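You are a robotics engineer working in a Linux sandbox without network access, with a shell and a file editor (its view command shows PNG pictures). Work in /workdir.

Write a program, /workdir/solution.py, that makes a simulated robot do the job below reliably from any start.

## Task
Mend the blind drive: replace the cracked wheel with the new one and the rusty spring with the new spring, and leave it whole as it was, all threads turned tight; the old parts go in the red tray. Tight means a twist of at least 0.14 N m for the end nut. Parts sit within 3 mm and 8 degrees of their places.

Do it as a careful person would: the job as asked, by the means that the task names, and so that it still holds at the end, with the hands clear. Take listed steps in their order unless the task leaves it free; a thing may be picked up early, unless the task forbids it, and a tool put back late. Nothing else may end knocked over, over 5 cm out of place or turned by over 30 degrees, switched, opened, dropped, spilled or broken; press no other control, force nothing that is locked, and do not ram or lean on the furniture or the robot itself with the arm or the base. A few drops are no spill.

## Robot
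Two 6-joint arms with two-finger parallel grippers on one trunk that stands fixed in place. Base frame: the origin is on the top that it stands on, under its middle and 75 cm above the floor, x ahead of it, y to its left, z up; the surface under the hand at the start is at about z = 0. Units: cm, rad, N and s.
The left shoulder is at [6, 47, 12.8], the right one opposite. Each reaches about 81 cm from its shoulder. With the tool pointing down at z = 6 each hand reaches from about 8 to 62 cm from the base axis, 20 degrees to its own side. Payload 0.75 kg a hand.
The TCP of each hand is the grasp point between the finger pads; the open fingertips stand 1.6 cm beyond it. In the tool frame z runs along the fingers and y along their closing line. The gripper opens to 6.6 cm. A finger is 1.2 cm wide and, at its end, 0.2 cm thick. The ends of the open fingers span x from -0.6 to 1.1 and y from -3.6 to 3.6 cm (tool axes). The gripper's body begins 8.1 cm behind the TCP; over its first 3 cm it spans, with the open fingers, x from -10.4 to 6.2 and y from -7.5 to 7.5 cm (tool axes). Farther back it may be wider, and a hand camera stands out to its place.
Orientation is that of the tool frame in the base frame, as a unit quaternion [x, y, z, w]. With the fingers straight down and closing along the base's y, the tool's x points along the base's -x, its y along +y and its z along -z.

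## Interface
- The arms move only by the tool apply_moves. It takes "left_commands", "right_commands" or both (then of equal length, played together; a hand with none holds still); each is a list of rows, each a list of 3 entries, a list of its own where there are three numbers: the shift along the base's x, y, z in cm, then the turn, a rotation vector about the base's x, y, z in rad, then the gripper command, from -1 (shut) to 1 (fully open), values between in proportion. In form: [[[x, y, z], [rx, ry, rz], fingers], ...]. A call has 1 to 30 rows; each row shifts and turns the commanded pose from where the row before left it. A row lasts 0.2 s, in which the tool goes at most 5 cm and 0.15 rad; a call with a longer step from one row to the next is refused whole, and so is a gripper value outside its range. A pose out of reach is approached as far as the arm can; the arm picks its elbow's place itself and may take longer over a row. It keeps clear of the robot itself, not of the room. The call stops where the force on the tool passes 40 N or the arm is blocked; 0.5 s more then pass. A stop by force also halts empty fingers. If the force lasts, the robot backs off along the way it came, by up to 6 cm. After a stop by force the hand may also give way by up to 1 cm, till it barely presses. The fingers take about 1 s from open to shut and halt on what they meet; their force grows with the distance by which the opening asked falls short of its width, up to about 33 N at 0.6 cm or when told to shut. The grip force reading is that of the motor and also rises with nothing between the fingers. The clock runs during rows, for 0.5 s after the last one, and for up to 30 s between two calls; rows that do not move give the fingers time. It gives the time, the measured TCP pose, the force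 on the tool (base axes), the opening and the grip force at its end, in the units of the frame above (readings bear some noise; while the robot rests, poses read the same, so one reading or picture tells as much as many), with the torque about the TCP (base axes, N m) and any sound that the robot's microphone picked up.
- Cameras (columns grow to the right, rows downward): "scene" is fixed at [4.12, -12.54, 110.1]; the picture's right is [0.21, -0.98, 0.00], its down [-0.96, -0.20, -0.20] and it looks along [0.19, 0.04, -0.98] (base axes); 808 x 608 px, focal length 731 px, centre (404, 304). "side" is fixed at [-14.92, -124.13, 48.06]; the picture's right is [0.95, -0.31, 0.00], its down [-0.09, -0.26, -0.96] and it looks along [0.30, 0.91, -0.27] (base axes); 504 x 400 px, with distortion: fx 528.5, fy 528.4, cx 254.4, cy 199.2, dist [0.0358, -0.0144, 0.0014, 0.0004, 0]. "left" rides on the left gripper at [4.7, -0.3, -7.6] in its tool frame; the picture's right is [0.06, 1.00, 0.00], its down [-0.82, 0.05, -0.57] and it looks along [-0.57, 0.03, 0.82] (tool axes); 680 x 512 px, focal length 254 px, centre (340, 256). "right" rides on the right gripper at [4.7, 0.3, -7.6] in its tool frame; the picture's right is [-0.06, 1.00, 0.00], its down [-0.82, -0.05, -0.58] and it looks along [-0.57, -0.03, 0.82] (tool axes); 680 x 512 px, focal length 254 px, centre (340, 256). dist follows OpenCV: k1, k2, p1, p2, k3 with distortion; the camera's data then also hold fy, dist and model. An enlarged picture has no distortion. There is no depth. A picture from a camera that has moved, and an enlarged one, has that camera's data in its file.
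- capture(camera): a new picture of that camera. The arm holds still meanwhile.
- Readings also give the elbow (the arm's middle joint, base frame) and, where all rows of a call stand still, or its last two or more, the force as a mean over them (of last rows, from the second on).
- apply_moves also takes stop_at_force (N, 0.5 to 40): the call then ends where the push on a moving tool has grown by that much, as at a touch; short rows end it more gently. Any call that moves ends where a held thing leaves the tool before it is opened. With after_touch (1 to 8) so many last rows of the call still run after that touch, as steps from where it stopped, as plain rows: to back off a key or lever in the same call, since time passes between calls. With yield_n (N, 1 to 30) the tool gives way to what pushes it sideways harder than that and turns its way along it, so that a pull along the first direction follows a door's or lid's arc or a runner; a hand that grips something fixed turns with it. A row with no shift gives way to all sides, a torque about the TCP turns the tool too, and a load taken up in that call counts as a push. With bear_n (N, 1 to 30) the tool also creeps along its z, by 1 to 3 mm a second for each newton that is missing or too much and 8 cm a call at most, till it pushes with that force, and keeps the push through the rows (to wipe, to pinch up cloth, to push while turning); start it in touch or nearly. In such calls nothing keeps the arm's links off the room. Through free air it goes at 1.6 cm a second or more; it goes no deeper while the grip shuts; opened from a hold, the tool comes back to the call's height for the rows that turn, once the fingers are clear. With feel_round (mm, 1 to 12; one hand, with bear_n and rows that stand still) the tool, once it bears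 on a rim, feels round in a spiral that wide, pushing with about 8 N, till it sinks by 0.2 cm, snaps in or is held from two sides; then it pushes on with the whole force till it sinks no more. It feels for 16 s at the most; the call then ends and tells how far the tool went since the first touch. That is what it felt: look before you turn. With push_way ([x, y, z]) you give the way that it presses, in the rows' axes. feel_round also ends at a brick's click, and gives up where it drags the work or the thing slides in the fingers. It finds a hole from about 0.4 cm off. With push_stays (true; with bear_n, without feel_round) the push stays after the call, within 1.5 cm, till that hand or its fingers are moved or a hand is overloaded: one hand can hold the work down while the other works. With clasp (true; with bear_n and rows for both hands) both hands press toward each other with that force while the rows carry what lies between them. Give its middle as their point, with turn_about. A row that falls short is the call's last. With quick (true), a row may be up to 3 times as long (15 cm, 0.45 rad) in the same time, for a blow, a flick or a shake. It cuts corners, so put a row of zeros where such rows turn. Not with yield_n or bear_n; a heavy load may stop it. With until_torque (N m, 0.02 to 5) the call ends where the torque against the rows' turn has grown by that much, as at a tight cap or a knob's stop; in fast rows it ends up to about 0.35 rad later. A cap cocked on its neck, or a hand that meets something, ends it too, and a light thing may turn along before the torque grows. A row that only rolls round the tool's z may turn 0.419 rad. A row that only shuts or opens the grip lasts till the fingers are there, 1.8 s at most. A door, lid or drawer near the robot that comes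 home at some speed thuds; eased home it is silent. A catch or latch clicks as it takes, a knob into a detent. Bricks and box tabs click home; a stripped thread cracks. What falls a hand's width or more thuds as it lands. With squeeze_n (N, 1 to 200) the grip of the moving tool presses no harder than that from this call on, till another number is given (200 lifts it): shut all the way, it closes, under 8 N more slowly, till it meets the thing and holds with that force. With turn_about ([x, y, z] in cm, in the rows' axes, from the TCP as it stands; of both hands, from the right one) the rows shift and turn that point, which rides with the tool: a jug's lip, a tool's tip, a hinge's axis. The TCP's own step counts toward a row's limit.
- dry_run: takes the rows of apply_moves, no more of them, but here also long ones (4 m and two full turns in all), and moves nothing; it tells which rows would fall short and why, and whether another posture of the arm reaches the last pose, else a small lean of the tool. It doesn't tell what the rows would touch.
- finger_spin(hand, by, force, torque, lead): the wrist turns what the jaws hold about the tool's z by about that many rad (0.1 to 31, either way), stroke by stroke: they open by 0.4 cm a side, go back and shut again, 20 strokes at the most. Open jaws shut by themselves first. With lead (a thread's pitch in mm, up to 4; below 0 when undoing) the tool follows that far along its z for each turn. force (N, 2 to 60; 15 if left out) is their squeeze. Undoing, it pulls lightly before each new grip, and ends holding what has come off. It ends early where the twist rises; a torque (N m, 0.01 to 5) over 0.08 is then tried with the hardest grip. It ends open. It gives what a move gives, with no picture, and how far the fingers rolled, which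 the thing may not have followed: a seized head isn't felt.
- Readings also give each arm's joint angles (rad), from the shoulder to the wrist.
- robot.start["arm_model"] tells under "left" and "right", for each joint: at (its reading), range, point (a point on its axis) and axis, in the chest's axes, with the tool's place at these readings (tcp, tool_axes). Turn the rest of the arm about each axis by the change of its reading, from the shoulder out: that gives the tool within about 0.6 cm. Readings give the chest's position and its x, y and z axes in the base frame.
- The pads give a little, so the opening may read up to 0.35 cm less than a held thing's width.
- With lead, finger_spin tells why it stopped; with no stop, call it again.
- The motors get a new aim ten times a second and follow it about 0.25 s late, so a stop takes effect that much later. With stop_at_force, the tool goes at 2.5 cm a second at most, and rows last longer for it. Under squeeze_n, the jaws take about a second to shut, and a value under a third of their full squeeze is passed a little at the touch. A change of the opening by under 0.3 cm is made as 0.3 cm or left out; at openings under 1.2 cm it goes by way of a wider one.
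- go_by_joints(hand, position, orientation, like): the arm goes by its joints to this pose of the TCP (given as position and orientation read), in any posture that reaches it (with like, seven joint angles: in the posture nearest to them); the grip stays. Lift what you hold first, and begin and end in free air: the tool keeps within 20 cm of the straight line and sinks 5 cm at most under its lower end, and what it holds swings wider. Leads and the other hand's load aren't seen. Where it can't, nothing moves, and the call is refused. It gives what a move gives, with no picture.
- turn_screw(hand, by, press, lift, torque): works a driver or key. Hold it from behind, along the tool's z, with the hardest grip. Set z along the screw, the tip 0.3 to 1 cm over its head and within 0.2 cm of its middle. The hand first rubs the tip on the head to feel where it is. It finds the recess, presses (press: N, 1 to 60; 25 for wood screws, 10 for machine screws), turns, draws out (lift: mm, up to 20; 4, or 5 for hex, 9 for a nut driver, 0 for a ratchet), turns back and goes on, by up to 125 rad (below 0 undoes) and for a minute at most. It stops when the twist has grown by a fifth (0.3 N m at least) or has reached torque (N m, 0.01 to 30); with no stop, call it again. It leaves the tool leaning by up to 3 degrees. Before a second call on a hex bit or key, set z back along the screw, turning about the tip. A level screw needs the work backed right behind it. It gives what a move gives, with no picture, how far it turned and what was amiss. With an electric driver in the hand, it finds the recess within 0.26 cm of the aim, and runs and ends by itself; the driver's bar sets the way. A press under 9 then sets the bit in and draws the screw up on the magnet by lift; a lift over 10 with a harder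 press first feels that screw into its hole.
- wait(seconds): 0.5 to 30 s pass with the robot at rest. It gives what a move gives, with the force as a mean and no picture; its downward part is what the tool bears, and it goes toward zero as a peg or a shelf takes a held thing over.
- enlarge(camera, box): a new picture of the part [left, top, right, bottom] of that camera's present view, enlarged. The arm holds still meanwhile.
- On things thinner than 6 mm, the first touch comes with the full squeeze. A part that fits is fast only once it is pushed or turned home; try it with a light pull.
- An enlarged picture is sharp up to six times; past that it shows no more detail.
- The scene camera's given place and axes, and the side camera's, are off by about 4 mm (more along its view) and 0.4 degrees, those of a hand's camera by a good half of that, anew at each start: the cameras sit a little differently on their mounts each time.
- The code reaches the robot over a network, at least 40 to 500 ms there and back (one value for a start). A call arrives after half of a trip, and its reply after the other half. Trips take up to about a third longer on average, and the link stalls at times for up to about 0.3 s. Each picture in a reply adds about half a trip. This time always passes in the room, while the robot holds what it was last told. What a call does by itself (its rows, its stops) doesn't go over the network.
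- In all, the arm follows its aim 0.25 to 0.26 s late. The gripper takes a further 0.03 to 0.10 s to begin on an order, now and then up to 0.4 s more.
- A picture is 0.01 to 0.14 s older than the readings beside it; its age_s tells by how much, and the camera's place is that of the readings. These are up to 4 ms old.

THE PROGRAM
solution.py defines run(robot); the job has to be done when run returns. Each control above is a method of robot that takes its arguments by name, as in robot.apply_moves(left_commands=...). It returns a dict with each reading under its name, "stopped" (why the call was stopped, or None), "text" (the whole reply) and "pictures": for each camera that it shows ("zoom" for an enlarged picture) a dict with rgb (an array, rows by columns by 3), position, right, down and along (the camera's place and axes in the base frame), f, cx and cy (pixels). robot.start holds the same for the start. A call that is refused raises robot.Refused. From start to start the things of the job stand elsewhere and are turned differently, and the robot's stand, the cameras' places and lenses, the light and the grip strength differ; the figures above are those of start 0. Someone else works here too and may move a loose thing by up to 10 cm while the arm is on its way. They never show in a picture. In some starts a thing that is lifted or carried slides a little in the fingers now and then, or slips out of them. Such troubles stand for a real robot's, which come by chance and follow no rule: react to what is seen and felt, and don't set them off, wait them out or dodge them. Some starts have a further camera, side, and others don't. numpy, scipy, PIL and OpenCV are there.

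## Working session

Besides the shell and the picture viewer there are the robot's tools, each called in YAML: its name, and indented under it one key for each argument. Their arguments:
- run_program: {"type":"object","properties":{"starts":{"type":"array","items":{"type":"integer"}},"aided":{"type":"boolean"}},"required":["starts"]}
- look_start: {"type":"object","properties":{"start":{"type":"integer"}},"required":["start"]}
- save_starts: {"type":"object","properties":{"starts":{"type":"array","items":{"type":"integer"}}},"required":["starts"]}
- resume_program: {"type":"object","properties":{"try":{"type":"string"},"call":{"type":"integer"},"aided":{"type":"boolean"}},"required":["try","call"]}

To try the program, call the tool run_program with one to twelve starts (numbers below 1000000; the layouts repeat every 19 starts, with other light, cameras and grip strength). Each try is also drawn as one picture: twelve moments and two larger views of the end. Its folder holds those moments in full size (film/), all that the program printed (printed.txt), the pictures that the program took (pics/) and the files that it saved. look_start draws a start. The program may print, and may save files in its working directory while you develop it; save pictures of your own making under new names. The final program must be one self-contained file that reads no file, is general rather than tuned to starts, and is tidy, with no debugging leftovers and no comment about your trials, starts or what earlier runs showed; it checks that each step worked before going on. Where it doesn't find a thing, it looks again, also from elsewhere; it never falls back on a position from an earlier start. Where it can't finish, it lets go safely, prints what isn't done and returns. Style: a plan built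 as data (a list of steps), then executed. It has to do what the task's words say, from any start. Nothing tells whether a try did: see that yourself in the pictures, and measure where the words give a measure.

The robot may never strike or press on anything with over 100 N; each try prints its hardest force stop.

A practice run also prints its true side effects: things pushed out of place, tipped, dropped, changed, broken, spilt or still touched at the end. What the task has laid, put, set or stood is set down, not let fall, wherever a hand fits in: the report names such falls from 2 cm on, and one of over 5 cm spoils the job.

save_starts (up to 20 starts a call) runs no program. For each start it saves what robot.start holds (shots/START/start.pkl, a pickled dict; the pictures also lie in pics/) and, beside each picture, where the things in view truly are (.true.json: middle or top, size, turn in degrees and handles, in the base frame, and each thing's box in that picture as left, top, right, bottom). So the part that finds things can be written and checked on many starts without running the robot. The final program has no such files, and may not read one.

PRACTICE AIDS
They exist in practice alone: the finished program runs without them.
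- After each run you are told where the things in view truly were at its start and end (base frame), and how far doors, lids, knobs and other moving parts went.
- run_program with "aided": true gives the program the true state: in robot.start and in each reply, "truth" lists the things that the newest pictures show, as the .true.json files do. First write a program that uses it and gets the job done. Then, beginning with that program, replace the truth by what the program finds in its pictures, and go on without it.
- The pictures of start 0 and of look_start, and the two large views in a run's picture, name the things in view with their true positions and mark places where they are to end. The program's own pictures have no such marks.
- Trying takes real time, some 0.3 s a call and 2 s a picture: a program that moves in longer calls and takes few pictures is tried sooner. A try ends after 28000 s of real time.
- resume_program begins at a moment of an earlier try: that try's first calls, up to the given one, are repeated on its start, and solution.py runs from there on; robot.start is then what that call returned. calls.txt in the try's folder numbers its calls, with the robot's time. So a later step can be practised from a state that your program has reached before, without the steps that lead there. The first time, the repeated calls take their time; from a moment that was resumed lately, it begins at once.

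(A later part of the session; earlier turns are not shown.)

```bash
cd /workdir && cat src/f_bench.py
```

```text
# ---------------------------------------------------------------- what is where

CELL = 0.4
AREA = grid(np.arange(6, 50, CELL), np.arange(-48, 52, CELL))      # the part of the table that the arms work on
LOOKOUTS = [(28, 0.3), (28, 1.0), (44, 1.0), (44, 0.45)]           # distance from the shoulder, angle inward
LEANS = (0, 0.15, -0.15, 0.3, -0.3, 0.5, -0.5)
LEAN_GAIN = 6                       # how much farther a leaning hand reaches with ease


@dataclass(eq=False)
class Part:
    name: str
    shape: Shape
    warm: bool                      # brown or yellow, rather than grey or white
    place: str = 'unknown'          # or: pin, likely pin, hand, table, tray
    pose: np.ndarray = None         # in the frame of the block, of the hand, or else of the base
    tries: int = 0                  # how often it was offered to the pin since it was last gripped
    tight: bool = False

    def reached(self, goal):
        return {'table': self.place in ('table', 'tray'), 'tray': self.place == 'tray', 'tight': self.tight,
                'pin': self.place == 'pin' and self.pose[2, 3] < self.shape.landing + 0.35}[goal]

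    def looks_right(self, picture, fit, support):
        if fit.support < support:
            return False
        colours, seen = picture.colours(apply(fit.pose, self.shape.skin(picture.eye(fit.pose))))
        red, _, blue = colours[seen].sum(0)
        return seen.any() and (red > 1.08 * blue) == self.warm


def tray_in(picture, yaw):
    """The pose, turned within a right angle of yaw, at which the tray covers the most red; None if too little."""
    colours, seen = picture.colours(AREA + [0, 0, MAT + TRAY_RIM - 0.4])
    votes = np.where(colours[..., 0] > 1.35 * colours[..., 1:].max(-1), 1, -1).astype(np.float32) * seen
    around, most, best = grid(*[np.arange(-21, 22) * CELL] * 2), 0.3, None
    for turn in yaw + np.arange(-30, 30) * np.pi / 60:
        stencil = np.clip((TRAY_HALF - abs(around @ rot([0, 0, turn]))[..., :2]).min(-1) / CELL + 0.5, 0, 1)
        shares = cv2.filter2D(votes, -1, stencil / stencil.sum(), borderType=cv2.BORDER_CONSTANT)
        if shares.max() > most:
            most, best = shares.max(), shift(*AREA.reshape(-1, 3)[shares.argmax(), :2], MAT) @ spin(turn)
    return best


def room_in(picture):
    """For each cell of the area, how far the plain ground round it reaches."""
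    colours, seen = picture.colours(AREA + [0, 0, MAT])
    tone = cv2.GaussianBlur(np.log(colours + 15), (0, 0), 0.6)
    plain = cv2.morphologyEx(tone, cv2.MORPH_GRADIENT, np.ones((3, 3))).max(-1) < 0.2
    return cv2.distanceTransform((seen & plain).astype(np.uint8), cv2.DIST_L2, 5) * CELL


def tiles(spacing):
    places = grid(np.arange(6 + spacing / 2, 48, spacing), np.arange(spacing / 2 - 46, 50, spacing))
    return [shift(x, y, MAT) for x, y, _ in places.reshape(-1, 3)]


class Bench:
    """What is known of the things on the table, and the looks that keep it up to date."""

    def __init__(self, robot):
        self.robot = robot
        self.arms = [Arm(robot, side) for side in ('left', 'right')]
        self.calibration = Calibration(self.arms)
        self.introduced = set()                     # the arms that have seen the block where it now stands
        self.active = set(self.arms)                # the arms that are not at home
        self.tray, self.tray_known = spin(np.pi / 2), False
        self.parts = {name: Part(name, shape, warm, *(('pin', shift(z=shape.seat)) if fitted else ()))
                      for name, shape, warm, fitted in PARTS}

    @property
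    def block(self):
        return self.calibration.block

    def at(self, *places):
        return [part for part in self.parts.values() if part.place in places]

    def nearest_arm(self, frame):
        return max(self.arms, key=lambda arm: arm.spare(frame[:3, 3] + WRIST))

    def pin_tubes(self):
        """The solids on the pin's axis, in the block's frame."""
        return [tube for part in self.at('pin', 'likely pin') for tube in part.shape.tubes_at(part.pose[2, 3])]

    def in_tray(self, places):
        return (abs(apply(inv(self.tray), places)[..., :2]) < TRAY_HALF).all(-1)

    def obstacles(self, skip):
        loose = [apply(part.pose, part.shape.rims()) for part in self.at('table', 'tray') if part is not skip]
        return np.vstack([TRUNK_POINTS, apply(self.block, BLOCK_POINTS), apply(self.tray, TRAY_POINTS), *loose])

    def hand_for(self, arm, part, frame):
        """The hand pose for a part at frame that is in range and clear of things, with little roll or lean."""
        grasps = [inv(part.pose)] if part is arm.load else [part.shape.grasp(lean) for lean in LEANS]
        obstacles, boxes = self.obstacles(part), gripper_boxes(part.shape.width + 1.4)

        def merit(hand):
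            points = apply(inv(hand), obstacles)
            clear = min(norm(points - np.clip(points, *box), axis=1).min() for box in boxes)
            roll = step_between(arm.facing(apply(hand, -WRIST)), hand)[5]
            return (min(clear, 2) + 4 * min(arm.spare(apply(hand, -WRIST)), 0)
                    - 0.3 * abs(roll) - 8 * lean_of(inv(frame) @ hand))

        return max((frame @ spin(step * np.pi / 6) @ grasp for step in range(12) for grasp in grasps), key=merit)

    # ------------------------------------------------------------ taking turns

    def send_home(self, but=None):
        for arm in self.arms:
            if arm in self.active and arm is not but:
                arm.travel(arm.facing(arm.polar(22, 0.15, 21)))
                self.active.remove(arm)

    def call_up(self, arm):
        """Give an arm the table to itself."""
        self.send_home(but=arm)
        self.active.add(arm)

    def use(self, arm):
        """Call up an arm and see that it is calibrated on the block."""
        if self.block is None:
            self.find_block()
        self.call_up(arm)
        if arm not in self.introduced:
            arm.travel(arm.raised(arm.facing(self.block[:3, 3]), 19.6, 3))
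            turns = [flip + turn for flip in (0, np.pi) for turn in (-0.1, -0.05, 0, 0.05, 0.1)]
            guesses = [shift(z=z) @ self.block @ spin(turn) for turn in turns for z in (-1, 0, 1)]
            self.take_bearings(arm, arm.look(), guesses, 5)
            self.see_block(arm)
            self.introduced.add(arm)

    # ------------------------------------------------------------ searching the whole area

    def scene(self):
        return Picture.of(self.robot.capture(camera='scene')['pictures']['scene'])

    def overviews(self, enlarged=False):
        """Pictures of the area: from the scene camera, then from each hand at its lookouts."""
        self.send_home()
        if enlarged:
            shot = self.robot.start['pictures']['scene']
            lens = shot['f'], np.array([shot['cx'], shot['cy']]), np.array(shot['rgb'].shape[1::-1])
            for low, high in ((-2, 46), (-42, 6)):
                self.send_home()
                box = enlarged_box(apply(inv(Picture.of(shot).camera), corners((9, low, 0), (45, high, 3))), *lens)
                yield Picture.of(self.robot.enlarge(camera='scene', box=box)['pictures']['zoom'])
        else:
            yield self.scene()
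        for arm, (distance, angle) in product(self.arms, LOOKOUTS):
            self.call_up(arm)
            arm.travel(arm.facing(arm.polar(distance, angle, 22)))
            yield arm.past_load(arm.look())

    def find_block(self):
        for picture in self.overviews():
            spacing = np.clip(0.16 * picture.camera[2, 3], 6, 14)
            guesses = [tile @ spin(step * np.pi / 24) for tile in tiles(spacing) for step in range(48)]
            fits = picture.search(block_outline(self.pin_tubes()), guesses, 0.6 * spacing, (2, 2, 1, .05, .05, .1), 20)
            if fits and fits[0].support > 0.7 and fits[0].count > 200:
                self.calibration.block = shift(z=MAT - fits[0].pose[2, 3]) @ upright(fits[0].pose)
                self.calibration.doubt_block(1, 0.05)
                return
        raise Trouble('the block is nowhere to be seen')

    def find_tray(self):
        for picture in self.overviews():
            if self.note_tray(picture):
                return
        raise Trouble('the tray is nowhere to be seen')

    def note_tray(self, picture):
        tray = tray_in(picture, rotvec(self.tray[:3, :3])[2])
        self.tray_known = tray is not None
        if self.tray_known:
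            for part in self.at('tray'):
                part.pose = tray @ inv(self.tray) @ part.pose
            self.tray = tray
        return self.tray_known

    def find_part(self, part):
        """Search for a part, and confirm each sighting from close by."""
        wrong = []
        for picture in self.overviews(enlarged=True):
            picture = picture.without(*[apply(self.block, body) for body in BLOCK_BODIES])
            fits = picture.coarser(16, AREA.mean((0, 1))).search(part.shape.outline(), tiles(5), 3,
                                                                 (1, 1, 0.3, 0.15, 0.15, 0.001), 30)
            fits = [fit for fit in fits if fit.count > 70 and part.looks_right(picture, fit, 0.45)]
            for fit in fits[:4]:
                if all(norm(fit.pose[:2, 3] - place) > 3 for place in wrong):
                    part.pose = upright(fit.pose)
                    if self.inspect(self.nearest_arm(part.pose), part):
                        return
                    wrong.append(fit.pose[:2, 3])
        raise Trouble(f'the {part.name} is nowhere to be seen')

    def free_spot(self, part, holder, taker):
        """A plain place, well away from all else, where one arm can put a part and it or the other can take it."""
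        places, radius = AREA + [0, 0, MAT], part.shape.radius
        clear = cKDTree(self.obstacles(part)[:, :2]).query(AREA[..., :2])[0] - radius
        from_pin = norm(places - self.block[:3, 3], axis=-1)
        spare = {arm: arm.spare(places + WRIST + [0, 0, 6]) for arm in self.arms}
        allowed = ((clear > 2) & (from_pin > 9) & (spare[holder] > 0) & (spare[taker] > 1 - LEAN_GAIN)
                   & (AREA[..., 0] < 39) & (abs(AREA[..., 1]) < 44) & ~self.in_tray(places))
        in_the_way = sum(np.clip(spare[arm] + 8, 0, 4) for arm in self.arms if arm not in (holder, taker))
        merit = (np.minimum(clear, 6) + np.minimum(spare[holder], 2) + np.minimum(spare[taker], 2)
                 - 0.7 * in_the_way - 0.06 * from_pin)
        for wanted in (2.0, 1.0):
            room = room_in(self.scene().without(*[body for arm in self.arms for body in arm.bodies()])) - radius
            fits = allowed & (room > wanted)
            if fits.any():
                return places[fits][(merit + 1.5 * np.minimum(room, 3.5))[fits].argmax()]
            self.send_home()
        raise Trouble(f'there is no room for the {part.name}')

    # ------------------------------------------------------------ close looks

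    def take_bearings(self, arm, picture, guesses, reach):
        """Fit the block in a hand's picture and correct the calibration by it."""
        fit = arm.past_load(picture).lock(block_outline(self.pin_tubes()), guesses, reach,
                                          (2, 2, 2, 0.1, 0.1, 0.1), (11, 40))
        if fit.support < 0.5 or fit.count < 100:
            self.calibration.block, self.introduced = None, set()
            raise Trouble('the block is not where it was')
        if abs(step_between(self.block, fit.pose)[5]) > np.pi / 2:
            self.calibration.block = self.block @ spin(np.pi)
        self.calibration.update(arm, fit)

    def see_block(self, arm):
        """Take bearings from an enlarged picture of the block, which also shows any held part."""
        points = [apply(self.block, body) for body in BLOCK_BODIES]
        held = [apply(arm.hand @ arm.load.pose, arm.load.shape.rims(0.4))] if arm.load else []
        picture = arm.look(np.vstack(points + held))
        self.take_bearings(arm, picture, [self.block @ spin(turn) for turn in (-0.05, 0, 0.05)], 1.5)
        picture.camera = arm.camera
        return picture

    def see_guard(self, arm):
        """Tells whether the chain guard lies in its place."""
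        picture = arm.past_load(arm.look(apply(self.block, BLOCK_BODIES[1]))).coarser(40, self.block[:3, 3])
        fit = picture.fit(guard_outline, self.block, (5, 4, 3, 2), (0.05, 0.05, 0.03, 0.003, 0.003, 0.003))
        return fit.support > 0.6

    @staticmethod
    def measure(picture, part, frames, tilts, reach, others=()):
        """The pose of a part that lies within reach of one of the frames, maybe tilted by one of the tilts; or None."""
        shape = part.shape
        tilts, lean = ([], 0.01) if shape.coiled else (tilts, 0.08)
        turns, turn = (np.arange(8) * np.pi / 40, 0.3) if shape.lobed else ([0], 0.001)
        guesses = [frame @ pose(rot(tilt)) @ spin(angle)
                   for frame, tilt, angle in product(frames, [np.zeros(3), *tilts], turns)]
        fit = picture.lock(shape.outline(others), guesses, reach, (0.5, 0.5, 0.5, lean, lean, turn), (25, 55))
        return fit.pose if fit.count > 30 and part.looks_right(picture, fit, 0.48) else None

    def see_on_pin(self, arm, part, rises=(0,)):
        """Look at the block and measure a part on top of its stack. Tells whether the part is there."""
        self.calibration.doubt_block(0.15, 0.01)
        picture, height = self.see_block(arm), part.pose[2, 3]
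        others = [(radius, low - height, high - height, bore) for radius, low, high, bore in BARE_PIN]
        frames = [self.block @ shift(z=rise) @ upright(part.pose) for rise in rises]
        seen = self.measure(picture, part, frames, [], 0.3, others)
        if seen is None or norm((inv(self.block) @ seen)[:2, 3]) > 0.4:
            part.place = 'likely pin'
            return False
        part.place, part.pose = 'pin', inv(self.block) @ seen
        return True

    def see_in_hand(self, arm):
        """Look at the block and measure how the held part sits in the fingers."""
        part, picture = arm.load, self.see_block(arm)
        closing_line = inv(part.pose)[:3, 1]
        seen = self.measure(picture, part, [arm.hand @ shift(z=slide) @ part.pose for slide in (0, 0.5)],
                            [-0.2 * closing_line, 0.2 * closing_line], 0.6)
        if seen is None:
            raise Trouble('it is not seen in the fingers')
        part.pose = inv(arm.hand) @ seen

    def inspect(self, arm, part, reach=2.5):
        """Measure a loose part from just above it. Tells whether it is there."""
        self.use(arm)
        arm.asked = FULL_OPENING
        arm.travel(arm.raised(self.hand_for(arm, part, upright(part.pose)), 7.0))
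        seen = self.measure(arm.look(apply(part.pose, part.shape.rims(reach))), part, [upright(part.pose)],
                            arc(0.22, 0, count=6)[:, :3], reach)
        if seen is None:
            part.place = 'unknown'
            return False
        part.place = 'tray' if self.in_tray(seen[:3, 3]) else 'table'
        part.pose = seen if tilt_of(seen) > 0.09 else upright(seen)
        return True
```

```bash
cd /workdir && cat src/g_work.py src/h_plan.py
```

```text
# ---------------------------------------------------------------- handling the parts

SQUEEZE, FULL_SQUEEZE = 20, 200     # N
PITCH = 0.125
STROKE = 5.6
LEAD = PITCH * STROKE / (2 * np.pi)
FIRM_TWIST, LEAST_TWIST = 0.36, 0.29        # N m as read, with the wrist's own friction
TRAY_SLOTS = {SPRING: 3.3, WHEEL: -2.3}
SIDE_STEPS = [np.zeros(2), *arc(0.09, 0, sweep=4 * np.pi, count=5)[:, :2]]


class Fitter(Bench):
    def carry_out(self, part, goal):
        """Get a part from wherever it is to a goal, taking stock and going on after each trouble."""
        troubles, shaken = 0, False
        for _ in range(40):
            try:
                if shaken:
                    self.recover()
                    shaken = False
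                if part.reached(goal):
                    return
                if troubles == 8:
                    break
                self.advance(part, goal)
            except (Trouble, self.robot.Refused) as trouble:
                print(f'{part.name}: {trouble}')
                troubles, shaken = min(troubles + 1, 8), True
        raise Trouble(f'gave up on the {part.name}')

    def advance(self, part, goal):
        """Do the next thing that brings a part nearer to its goal."""
        if self.block is None:
            return self.find_block()
        if not self.tray_known:
            return self.find_tray()
        if part.place == 'unknown':
            return self.find_part(part)
        at_pin = self.nearest_arm(self.block)
        if part.place == 'likely pin':
            return self.check_pin(at_pin, part)
        if part.place == 'pin':
            return self.fasten(at_pin, part) if goal == 'tight' else self.take_off_pin(at_pin, part)
        holder = next((arm for arm in self.arms if arm.load is part), None)
        last = {'table': holder, 'tray': self.nearest_arm(self.tray)}.get(goal, at_pin)
        if holder is None:
            reaches = last.spare(part.pose[:3, 3] + WRIST + [0, 0, 6]) > -LEAN_GAIN
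            return self.pick_up(last if reaches else self.nearest_arm(part.pose), part)
        self.use(holder)
        if holder is last and goal == 'tray':
            return self.put_in_tray(holder)
        if holder is last and goal != 'table' and part.tries < 2 and lean_of(part.pose) < 0.25:
            return self.put_on_pin(holder)
        return self.set_down(holder, shift(*self.free_spot(part, holder, last)))

    def recover(self):
        """Take stock of what the hands hold, and raise them."""
        for arm in self.active:
            if arm.load:
                arm.set_fingers(0)
            if arm.load and not self.holds(arm, arm.load):
                over_pin = self.block is not None and norm((arm.hand - self.block)[:2, 3]) < 2
                self.release(arm, 'likely pin' if over_pin else 'unknown', shift(z=arm.load.shape.landing))
            elif not arm.load:
                arm.set_fingers(np.clip(arm.opening + 1.2, 3, FULL_OPENING))
            if arm.hand[2, 3] < CRUISE - 0.5:
                arm.move(arm.raised(arm.hand, CRUISE), pace=1, free=False)

    def stand_back(self):
        """Set down anything still held, and take both hands home."""
        for part in self.at('hand'):
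            self.carry_out(part, 'table')
        self.recover()
        self.send_home()

    # ------------------------------------------------------------ gripping and letting go

    @staticmethod
    def holds(arm, part):
        return abs(arm.opening - part.shape.width) < 0.35

    def check_hold(self, arm):
        if not self.holds(arm, arm.load):
            raise Trouble('it is not in the fingers')

    def grip(self, arm, part, hand, heights, squeeze=SQUEEZE):
        """Come down round a part and shut the fingers on it."""
        arm.asked = part.shape.width + 1.4
        arm.approach(hand, heights)
        arm.set_fingers(0, squeeze_n=squeeze)
        if not self.holds(arm, part):
            raise Trouble('the fingers missed it')

    @staticmethod
    def take_up(arm, part, where):
        """Count a gripped part as held; the fingers have centred it."""
        part.place, part.pose, part.tries, arm.load = 'hand', inv(arm.hand) @ where, 0, part
        part.pose[1, 3] = 0

    @staticmethod
    def release(arm, place, where):
        part, arm.load = arm.load, None
        part.place, part.pose = place, where
        arm.set_fingers(part.shape.width + 1.3)

    # ------------------------------------------------------------ table and tray

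    def pick_up(self, arm, part):
        if not self.inspect(arm, part):
            raise Trouble('it is not where it was')
        above = part.shape.height - part.shape.tip + 0.7
        self.grip(arm, part, self.hand_for(arm, part, part.pose), (above, 0.9, 0.3, 0))
        self.take_up(arm, part, part.pose)
        arm.move(shift(z=4) @ arm.hand, pace=1.5)
        self.check_hold(arm)

    def set_down(self, arm, frame):
        part = arm.load
        hand = self.hand_for(arm, part, frame)
        arm.travel(shift(z=4.5) @ hand)
        arm.move(shift(z=1) @ hand, pace=0.8)
        self.check_hold(arm)
        if not arm.touch_down(shift(z=0.1) @ hand, MAT + 0.6):
            raise Trouble('it met no ground')
        self.release(arm, 'table', arm.hand @ part.pose)
        arm.move(shift(z=part.shape.height - part.shape.tip + 1) @ arm.hand, pace=1)
        if not self.inspect(arm, part, 1.0):
            raise Trouble('it is not where it was set down')

    def put_in_tray(self, arm):
        arm.travel(arm.raised(arm.facing(self.tray[:3, 3]) @ shift(x=-2), CRUISE + 4.5))
        self.check_hold(arm)
        if not self.note_tray(arm.past_load(arm.look())):
            raise Trouble('the tray is not where it was')
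        self.set_down(arm, self.tray @ shift(TRAY_SLOTS[arm.load.shape], 0, TRAY_FLOOR))

    # ------------------------------------------------------------ the pin

    def over_pin(self, arm, height, roll=0.0):
        return arm.facing(self.block[:3, 3] + [0, 0, height], roll)

    def look_down_pin(self, arm, part, roll, rises=(0,)):
        """Stand over the pin with open fingers and measure the part on top of the stack, if it is there."""
        self.use(arm)
        arm.asked = FULL_OPENING
        arm.travel(self.over_pin(arm, PIN_TOP + FINGER_END + 1.6, roll))
        return self.see_on_pin(arm, part, rises)

    def check_pin(self, arm, part):
        """Look, if need be from two sides, whether a part is on the pin."""
        roll = arm.joints[5]
        if not (self.look_down_pin(arm, part, roll)
                or self.look_down_pin(arm, part, roll - np.copysign(1.6, roll), (-0.7, -0.35, 0, 0.4, 0.8, 1.2))):
            part.place = 'unknown'
            raise Trouble('it is not on the pin')

    def on_block(self, arm):
        """The held part's pose in the block's frame."""
        return inv(self.block) @ arm.hand @ arm.load.pose

    def on_axis(self, arm, height, aside=(0, 0)):
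        """The hand pose that has the held part on the pin's axis at a height, turned as it is now."""
        return self.block @ pose(upright(self.on_block(arm))[:3, :3], (*aside, height)) @ inv(arm.load.pose)

    def slide_to(self, arm, height, stage, aside=(0, 0)):
        """Slide the held part along the pin in stages of about so many cm. Tells whether nothing held it up."""
        start = self.on_block(arm)[2, 3]
        for level in np.linspace(start, height, int(abs(height - start) / stage) + 2)[1:]:
            arm.move(self.on_axis(arm, level, aside), pace=max(0.4 * stage, 0.4), free=False)
            self.check_hold(arm)
            if self.on_block(arm)[2, 3] > level + 0.35:
                return False
        return True

    def lower_to_seat(self, arm):
        """Slide the held part down till it rests on its seat, and let go. Where it catches, try a little aside."""
        landing = arm.load.shape.landing
        for number, aside in enumerate(SIDE_STEPS):
            if number:
                arm.move(self.on_axis(arm, self.on_block(arm)[2, 3] + 0.4, aside), pace=0.4, free=False)
            if self.slide_to(arm, landing + 0.3, 0.75, aside) and self.slide_to(arm, landing - 0.9, 0.35, aside):
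                raise Trouble('it met no seat')
            if self.on_block(arm)[2, 3] < landing + 0.4:
                arm.ease()
                self.release(arm, 'likely pin', self.on_block(arm))
                return arm.move(arm.raised(arm.hand, MAT + PIN_TOP + FINGER_END + 1), pace=1.5)
        raise Trouble('it caught on the pin')

    def leave_guard(self, arm):
        """Raise the held wheel out of the chain guard. If that clings, twist it off just above its place."""
        arm.move(self.on_axis(arm, WHEEL.seat + 1.6), pace=0.04, free=False)
        for _ in range(4):
            self.slide_to(arm, WHEEL.seat + 4.5, 2)
            if self.see_guard(arm):
                return
            self.slide_to(arm, WHEEL.seat + 1.5, 2)
            for twist in (1, -1.8, 0.8):
                arm.roll(twist)
        self.lower_to_seat(arm)
        raise Trouble('the chain guard comes up with it')

    def take_off_pin(self, arm, part):
        if part.shape is NUT:
            self.unscrew(arm, part)
        else:
            if not self.look_down_pin(arm, part, 0):
                raise Trouble('it is not seen on the pin')
            height = max(part.shape.seat, part.pose[2, 3] - 0.15)
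            self.grip(arm, part, self.over_pin(arm, height + part.shape.hold), (2.2, 1, 0.3, 0))
            self.take_up(arm, part, self.block @ shift(z=height))
        if part.shape is WHEEL:
            self.leave_guard(arm)
        self.slide_to(arm, CRUISE - MAT - part.shape.hold, 2)
        self.calibration.doubt_block(0.15, 0.01)
        self.see_in_hand(arm)

    def put_on_pin(self, arm):
        part = arm.load
        part.tries += 1
        arm.travel(self.hand_for(arm, part, self.block @ shift(z=CRUISE - MAT - part.shape.hold)))
        self.check_hold(arm)
        self.see_in_hand(arm)
        for height in (1.3, 0.7):
            arm.move(self.on_axis(arm, PIN_TOP + height), pace=0.8)
        self.see_in_hand(arm)
        arm.approach(self.on_axis(arm, PIN_TOP), (0.5, 0.3, 0.2))
        self.lower_to_seat(arm)

    # ------------------------------------------------------------ the nut

    def grip_nut(self, arm, nut, roll, first):
        """Centre the hand on the pin with the wrist rolled this far, and shut it on the nut."""
        if first:
            seen = self.look_down_pin(arm, nut, roll, NUT.seat - nut.pose[2, 3] + NUT.run * np.array([0, 0.5, 1]))
        else:
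            arm.set_fingers(NUT.width + 1.4)
            arm.roll(roll - arm.joints[5])
            seen = self.see_on_pin(arm, nut)
        if not seen:
            raise Trouble('it is not seen on the pin')
        hand = self.over_pin(arm, nut.pose[2, 3] + NUT.hold + 0.05, roll)
        self.grip(arm, nut, hand, (1.6, 0.7, 0.2, 0) if first else (0,), FULL_SQUEEZE)

    def unscrew(self, arm, nut):
        """Turn the nut stroke by stroke till it follows a light pull."""
        for stroke in range(12):
            self.grip_nut(arm, nut, -STROKE / 2, stroke == 0)
            arm.move(shift(z=0.06) @ arm.hand, free=False)
            if stroke == 0:
                arm.roll(0.6, turn_a_row=0.06)
            arm.roll(STROKE / 2 - arm.joints[5], LEAD)
            nut.pose = shift(z=LEAD) @ nut.pose
            if nut.pose[2, 3] > NUT.landing - 0.24:
                low = arm.hand
                arm.move(shift(z=0.3) @ low, free=False)
                rise = arm.hand[2, 3] - low[2, 3]
                if rise > 0.14:
                    return self.take_up(arm, nut, shift(z=rise) @ self.block @ nut.pose)
                arm.move(shift(z=-0.03) @ low, free=False)
        raise Trouble('it does not come off its thread')

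    def fasten(self, arm, nut):
        """Run the nut down stroke by stroke till its twist rises at its seat, and tighten it."""
        for stroke in range(14):
            self.grip_nut(arm, nut, STROKE / 2, stroke == 0)
            arm.move(shift(z=-0.08) @ arm.hand, free=False)
            pace = 0.08 if nut.pose[2, 3] < NUT.seat + 0.2 else 0.25
            stopped = arm.roll(-STROKE / 2 - arm.joints[5], -LEAD, pace, until_torque=0.08)
            nut.pose = shift(z=LEAD * (arm.joints[5] / STROKE - 0.5)) @ nut.pose
            if stopped and nut.pose[2, 3] < NUT.seat + 0.25 and self.tighten(arm, nut):
                nut.tight = True
                return self.recover()
        raise Trouble('it does not run down its thread')

    def tighten(self, arm, nut):
        """Turn the nut on in small steps till it bears a firm twist. Tells whether it is tight."""
        self.grip_nut(arm, nut, 0.5, False)
        twists = []
        while len(twists) < 40 and max(twists, default=0) < FIRM_TWIST:
            arm.roll(-0.022)
            twists.append(-arm.twist)
        arm.ease()
        return max(twists) > LEAST_TWIST
# ---------------------------------------------------------------- the job

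PLAN = [
    ('end nut', 'table', 'undo the end nut and lay it aside'),
    ('brass collar', 'table', 'lay the brass collar aside'),
    ('tube adapter', 'table', 'lay the tube adapter aside'),
    ('rusty spring', 'tray', 'put the rusty spring in the tray'),
    ('cracked wheel', 'tray', 'put the cracked wheel in the tray'),
    ('new wheel', 'pin', 'fit the new wheel'),
    ('new spring', 'pin', 'fit the new spring'),
    ('tube adapter', 'pin', 'put the tube adapter back'),
    ('brass collar', 'pin', 'put the brass collar back'),
    ('end nut', 'pin', 'put the end nut back'),
    ('end nut', 'tight', 'turn the end nut tight'),
]


def run(robot):
    fitter = Fitter(robot)
    for number, (name, goal, _) in enumerate(PLAN):
        try:
            fitter.carry_out(fitter.parts[name], goal)
        except Trouble as trouble:
            print(f"{trouble}. Not done: {'; '.join(words for _, _, words in PLAN[number:])}.")
            break
    else:
        print('The blind drive is mended.')
    try:
        fitter.stand_back()
    except (Trouble, robot.Refused) as trouble:
        print(f'The hands are not clear: {trouble}.')
```

```bash
cd /workdir && cat devkit.py lib.py show.py ex6.py ed.py build.py; ls runs runs/014_start2 | head -100
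```

```text
import pickle,os,time
np.set_printoptions(suppress=True,linewidth=200,precision=2)
class Recorder:
    def __init__(s,robot,first=0):
        s.robot,s.start,s.Refused,s.n,s.log,s.t=robot,robot.start,robot.Refused,first,[],0
    def __getattr__(s,name):
        if name.startswith('__') or name=='robot': raise AttributeError(name)
        def call(**k):
            r=getattr(s.robot,name)(**k); s.n+=1; s.t=r.get('time_s',s.t); s.last=r if 'stopped' in r and 'left_opening' in r else getattr(s,'last',None)
            s.log.append((s.n,name,k,{a:b for a,b in r.items() if a!='pictures'}))
            with open('log.pkl','ab') as f: pickle.dump(s.log[-1],f)
            if r.get('stopped'): print('   STOP',s.n,r['stopped'])
            return r
        return call
    def __reduce__(s): return (dict,())
DEV=dict(views=0,robot=None,quiet=False)
def say(*a):
    r=DEV['robot']; print('[%d %.0fs]'%(r.n,r.t),*a,flush=True)
def trace(*a):
    with open('trace.txt','a') as f: print('[%d]'%DEV['robot'].n,*a,file=f)
def keep(tag,pic,**more):
    DEV['views']+=1
    pickle.dump(dict(tag=tag,jpg=cv2.imencode('.png',pic.rgb)[1],focal=pic.focal,centre=pic.centre,camera=pic.camera,open=cv2.imencode('.png',pic.open)[1],call=DEV['robot'].n,**more),open('v%03d.pkl'%DEV['views'],'wb'))
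class _P(pickle.Pickler):
    def reducer_override(s,o):
        if isinstance(o,type) and globals().get(o.__name__) is o and o.__module__ not in('builtins','numpy') and not o.__module__.startswith(('scipy','itertools')): return (eval,('CLASSES[%r]'%o.__name__,))
        if isinstance(o,Shape): return (eval,('CLASSES[%r]'%[k for k in('WHEEL','SPRING','ADAPTER','COLLAR','NUT') if globals()[k] is o][0],))
        return NotImplemented
def save(fitter):
    _P(open('s%d.pkl'%fitter.robot.n,'wb')).dump(dict(F=fitter,scene=fitter.robot.start['pictures']['scene']))
def restore(path,robot=None):
    import builtins; builtins.CLASSES=globals(); S=pickle.load(open(path,'rb'))
    if robot is None: return S
    F=S['F']; F.robot=DEV['robot']=Recorder(robot,int(path.split('/s')[-1][:-4])); F.robot.start=dict(robot.start,pictures=dict(scene=S['scene']))
    for a in F.arms: a.robot=F.robot
    return F
MM=np.array([10,10,10,57.3,57.3,57.3])
def hook(cls,name):
    def deco(f):
        old=getattr(cls,name); setattr(cls,name,lambda s,*a,**k:f(old,s,*a,**k)); return f
    return deco
@hook(Arm,'move')
def _(old,a,*g,**k):
    try: old(a,*g,**k)
    finally: trace(a.side[0],'move',g[-1][:3,3],'' if k.get('free',True) else 'touch','miss',(gap(a.hand,g[-1])*MM).round(1),'F',np.array(a.robot.last[a.side+'_wrist_force']).round(),'open',a.opening)
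@hook(Arm,'roll')
def _(old,a,angle,*g,**k):
    h=a.hand; r=old(a,angle,*g,**k); trace(a.side[0],'roll %.2f'%angle,'to %.3f'%a.joints[5],'went',(gap(a.hand,h)*10)[:3].round(1),'twist %.3f'%a.twist,'F',np.array(a.robot.last[a.side+'_wrist_force']).round(),'open',a.opening,r); return r
@hook(Arm,'set_fingers')
def _(old,a,*g,**k):
    old(a,*g,**k); trace(a.side[0],'fingers',g,a.opening)
@hook(Picture,'lock')
def _(old,p,outline,guesses,*a):
    f=old(p,outline,guesses,*a)
    if DEV['robot'] is not None and outline is not finger_outline:
        import sys; who=sys._getframe(2); part=who.f_locals.get('part'); tag=(part.name+' '+who.f_back.f_code.co_name) if part else 'block'
        g=min(guesses,key=lambda g:norm(step_between(g,f.pose)*[1,1,1,9,9,9]))
        trace('   see',tag,'%.2f %d'%(f.support,f.count),'at',f.pose[:3,3],'tilt',np.degrees(f.pose[:2,2]).round(1),'off',(gap(f.pose@shift(z=0 if part else 10),g@shift(z=0 if part else 10))*MM).round(1))
        keep(tag,p,pose=f.pose,guesses=guesses,edges=outline(p.eye(f.pose)),support=f.support)
    return f
@hook(Picture,'fit')
def _(old,p,outline,guess,*a):
    f=old(p,outline,guess,*a)
    if outline is guard_outline and DEV['robot'] is not None:
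        trace('   see guard %.2f %d'%(f.support,f.count),(gap(f.pose,guess)*MM).round(1)); keep('guard',p,pose=f.pose,edges=outline(None),support=f.support)
    return f
@hook(Fitter,'advance')
def _(old,F,part,goal):
    save(F); trace('=====',part.name,part.place,'->',goal); say(part.name,part.place,'->',goal); old(F,part,goal)
@hook(Bench,'note_tray')
def _(old,F,p):
    r=old(F,p); trace('   tray',r,F.tray[:3,3],np.degrees(rotvec(F.tray[:3,:3])[2]).round()); keep('tray',p,pose=F.tray,edges=np.c_[TRAY_POINTS,np.tile([1,0,0],(len(TRAY_POINTS),1))],support=r); return r
@hook(Bench,'free_spot')
def _(old,F,*a):
    r=old(F,*a); trace('   spot',r); return r
@hook(Bench,'__init__')
def _(old,F,robot):
    DEV['robot']=None; old(F,Recorder(robot)); DEV['robot']=F.robot
import glob,pickle,json,sys
for _f in sorted(glob.glob('/workdir/src/[a-y]_*.py')): exec(compile(open(_f).read(),_f,'exec'),globals())
from dev import start,truth,load,up
from PIL import Image
np.set_printoptions(suppress=True,linewidth=200,precision=3)
def draw(pic,outline,T,sc=1,g=0.7,col=(0,255,0),im=None):
    if im is None:
        im=(255*(pic.rgb/255.)**g).astype(np.uint8); im[...,2]=np.where(pic.open>0,im[...,2],np.minimum(im[...,2].astype(int)+50,255)); im=cv2.resize(im,None,fx=sc,fy=sc,interpolation=cv2.INTER_CUBIC)
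    if outline is None: return im
    _,px,n=pic.trace(outline,T)
    if len(px)==0: return im
    o,s=pic.edges_across(px,n,2); ok=((abs(o)<1)&(s>1.5)).any(1)
    for u,k in zip(px,ok): cv2.circle(im,tuple(np.round(((u+.5)*sc-.5)*8).astype(int)),8,col if k else (255,0,0),-1,cv2.LINE_AA,3)
    return im
def sheet(ims,cols,out='/workdir/tmp/a.png',labels=None,scale=1):
    h=max(i.shape[0] for i in ims); w=max(i.shape[1] for i in ims); W=np.zeros((h*((len(ims)+cols-1)//cols),w*cols,3),np.uint8)
    for k,i in enumerate(ims):
        i=np.ascontiguousarray(i)
        if labels: cv2.putText(i,str(labels[k]),(4,18),0,.6,(255,255,0),1,cv2.LINE_AA)
        W[h*(k//cols):h*(k//cols)+i.shape[0],w*(k%cols):w*(k%cols)+i.shape[1]]=i
    if scale!=1: W=cv2.resize(W,None,fx=scale,fy=scale,interpolation=cv2.INTER_AREA)
    Image.fromarray(W).save(out)
def views(run):
    out=[]
    for f in sorted(glob.glob((run if run[0]=='/' else f'/workdir/runs/{run}')+'/v*.pkl')):
        d=pickle.load(open(f,'rb')); d['file']=f[-7:-4]
        if 'jpg' in d: d['rgb']=cv2.imdecode(d['jpg'],1); d['pic']=Picture(d['rgb'],d['focal'],d['centre'],d['camera'],cv2.imdecode(d['open'],0))
        else: d['pic']=Picture(d['rgb'],d['focal'],d['centre'],d['camera']).without(*[apply(d['camera'],b) for b in d['blind']])
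        out.append(d)
    return out
def g7(im): return (255*(im/255.)**.7).astype(np.uint8)

def tr(i,name): return [x for c in('scene','left','right','side') for x in json.load(open(f'/workdir/shots/{i}/pics/000_{c}.true.json'))['things'] if x['name']==name and 'centre' in x][0]
def trT(i,name):
    t=tr(i,name); return shift(*t['centre'][:2],t['foot_top_z'][0])@spin(np.radians(t['yaw']))
# show.py run filter [cols scale] : views with their fitted outlines
import sys,re; from lib import *
V=[v for v in views(sys.argv[1]) if re.search(sys.argv[2],v['file']+' '+v['tag'])]
ims=[draw(v['pic'],lambda e:v['edges'],v['pose']) for v in V]
sheet(ims,int(sys.argv[3]) if len(sys.argv)>3 else 4,labels=['%s %s %.2f'%(v['file'],v['tag'],v['support']) for v in V],scale=float(sys.argv[4]) if len(sys.argv)>4 else .7); print(len(V))
def things(x):
    if isinstance(x,dict):
        if 'name' in x and 'centre' in x: yield x
        else:
            for v in x.values(): yield from things(v)
    elif isinstance(x,(list,tuple)):
        for v in x: yield from things(v)
def run(robot):
    F=restore('/workdir/runs/011_start4/s164.pkl',robot); robot=F.robot; L,a=F.arms; w=F.parts['cracked wheel']
    def truth(tag):
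        r=robot.capture(camera=a.side); T={t['name']:t for t in things(r.get('truth'))}
        say(tag,[(n[:7],T[n]['centre'],T[n]['yaw'],T[n]['tilt']) for n in('chain guard','cracked wheel') if n in T],'hand %.2f'%a.hand[2,3],robot.last['right_wrist_force'])
        return 'chain guard' in T and T['chain guard']['centre'][2]>4.25
    def rows(n,dz,dr=0,**k):
        a.take_charge(); z=a.chain.place(a.aim)[:3,2]
        end=a.chain.solve(shift(z=n*dz)@a.chain.place(a.aim),a.aim)+[0,0,0,0,0,n*dr]
        a.play(a.steps_to(list(np.linspace(a.aim,end,n+1)[1:]),.4),**k)
    F.look_down_pin(a,w,0.0)
    for k,mode in enumerate(['fast','slow','fast','twist','slow','fast']):
        try:
            F.grip(a,w,F.over_pin(a,2.8+WHEEL.hold),(2.2,1,.3,0) if k==0 else (.3,0,0)); low=a.hand
            if k==0: truth('gripped')
            up=F.over_pin(a,2.8+WHEEL.hold+1)
            if mode=='slow': rows(60,.03)
            if mode=='twist': rows(20,.09,.05)
            a.move(pose(a.hand[:3,:3],up[:3,3]),pace=.8,free=False); a.move(pose(a.hand[:3,:3],up[:3,3]+[0,0,.5]),pace=.8,free=False)
            if truth(mode+' lifted'):
                h=a.hand
                def side():
                    for d in((.5,0),(-.5,0),(0,.5),(0,-.5),(0,0)): a.move(shift(*d)@h,free=False)
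                def jerk(): a.play([np.r_[0,0,z,0,0,0] for z in(3,0,-3,0,3,0,-3,0)])
                for name,do in(('roll',lambda:a.roll(1.0)),('jerk',jerk),('side',side)):
                    do()
                    if not truth('  after '+name): break
            a.touch_down(pose(a.hand[:3,:3],F.over_pin(a,2.9+WHEEL.hold)[:3,3]),.3); a.set_fingers(4.1); truth('put back')
        except Exception as e: say('error',repr(e)); a.set_fingers(4.1)
    here=L.chain.place(L.aim)
    def dry(tag,poses):
        P=[here]+poses; r=robot.dry_run(left_commands=[[g[:3].tolist(),g[3:].tolist(),1] for g in[gap(b,c) for b,c in zip(P[1:],P)]]); print(tag,r['text'][:260].replace('\n',' '))
    def polar(r,az,z,roll=0): return L.facing(apply(shift(*L.shoulder[:2],z)@spin(-az),(r,0,0)),roll)
    for z in(2.5,16.5):
        for r in(16,20,26,32,40,50,55):
            try: dry('r %d z %d az=1.0+.025*(row-1)'%(r,z),[polar(r,1+.025*k,z) for k in range(28)])
            except Exception as e: print('error',repr(e))
        for roll in(0,1.5,-1.5,2.8):
            try: dry('inward z %d roll %.1f r=27-row'%(z,roll),[polar(26-k,.6,z,roll) for k in range(22)])
            except Exception as e: print('error',repr(e))
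def edit(p,*pairs):
    p='/workdir/'+p; s=open(p).read()
    for a,b in pairs:
        assert s.count(a)==1,(p,a,s.count(a))
        s=s.replace(a,b)
    open(p,'w').write(s)
def between(p,a,b,new):
    p='/workdir/'+p; s=open(p).read(); i=s.index(a); j=s.index(b,i) if b else len(s); open(p,'w').write(s[:i]+new+s[j:])
import sys,glob
fs=sys.argv[1:] or sorted(glob.glob('/workdir/src/[a-y]_*.py'))
src='\n\n'.join(open(f).read().rstrip('\n')+'\n' for f in fs)
open('/workdir/solution.py','w').write(src)
compile(src,'solution.py','exec')
runs:
002_start0
003_start0
004_start0
005_start0
006_start0
007_start0
008_start0
009_start0
010_start0
011_start1
011_start4
012_start4
013_start19
013_start22
014_start2
014_start22

runs/014_start2:
calls.txt
film
film.png
log.pkl
pics
printed.txt
s0.pkl
s101.pkl
s114.pkl
s128.pkl
s139.pkl
s152.pkl
s164.pkl
s176.pkl
s188.pkl
s205.pkl
s216.pkl
s225.pkl
s237.pkl
s241.pkl
s249.pkl
s273.pkl
s275.pkl
s279.pkl
s290.pkl
s311.pkl
s313.pkl
s321.pkl
s343.pkl
s345.pkl
s353.pkl
s372.pkl
s374.pkl
s382.pkl
s397.pkl
s399.pkl
s5.pkl
s6.pkl
s77.pkl
s89.pkl
solution.py
trace.txt
v001.pkl
v002.pkl
v003.pkl
v004.pkl
v005.pkl
v006.pkl
v007.pkl
v008.pkl
v009.pkl
v010.pkl
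v011.pkl
v012.pkl
v013.pkl
v014.pkl
v015.pkl
v016.pkl
v017.pkl
v018.pkl
v019.pkl
v020.pkl
v021.pkl
v022.pkl
v023.pkl
v024.pkl
v025.pkl
v026.pkl
v027.pkl
v028.pkl
v029.pkl
v030.pkl
v031.pkl
v032.pkl
v033.pkl
v034.pkl
v035.pkl
v036.pkl
v037.pkl
v038.pkl
v039.pkl
```

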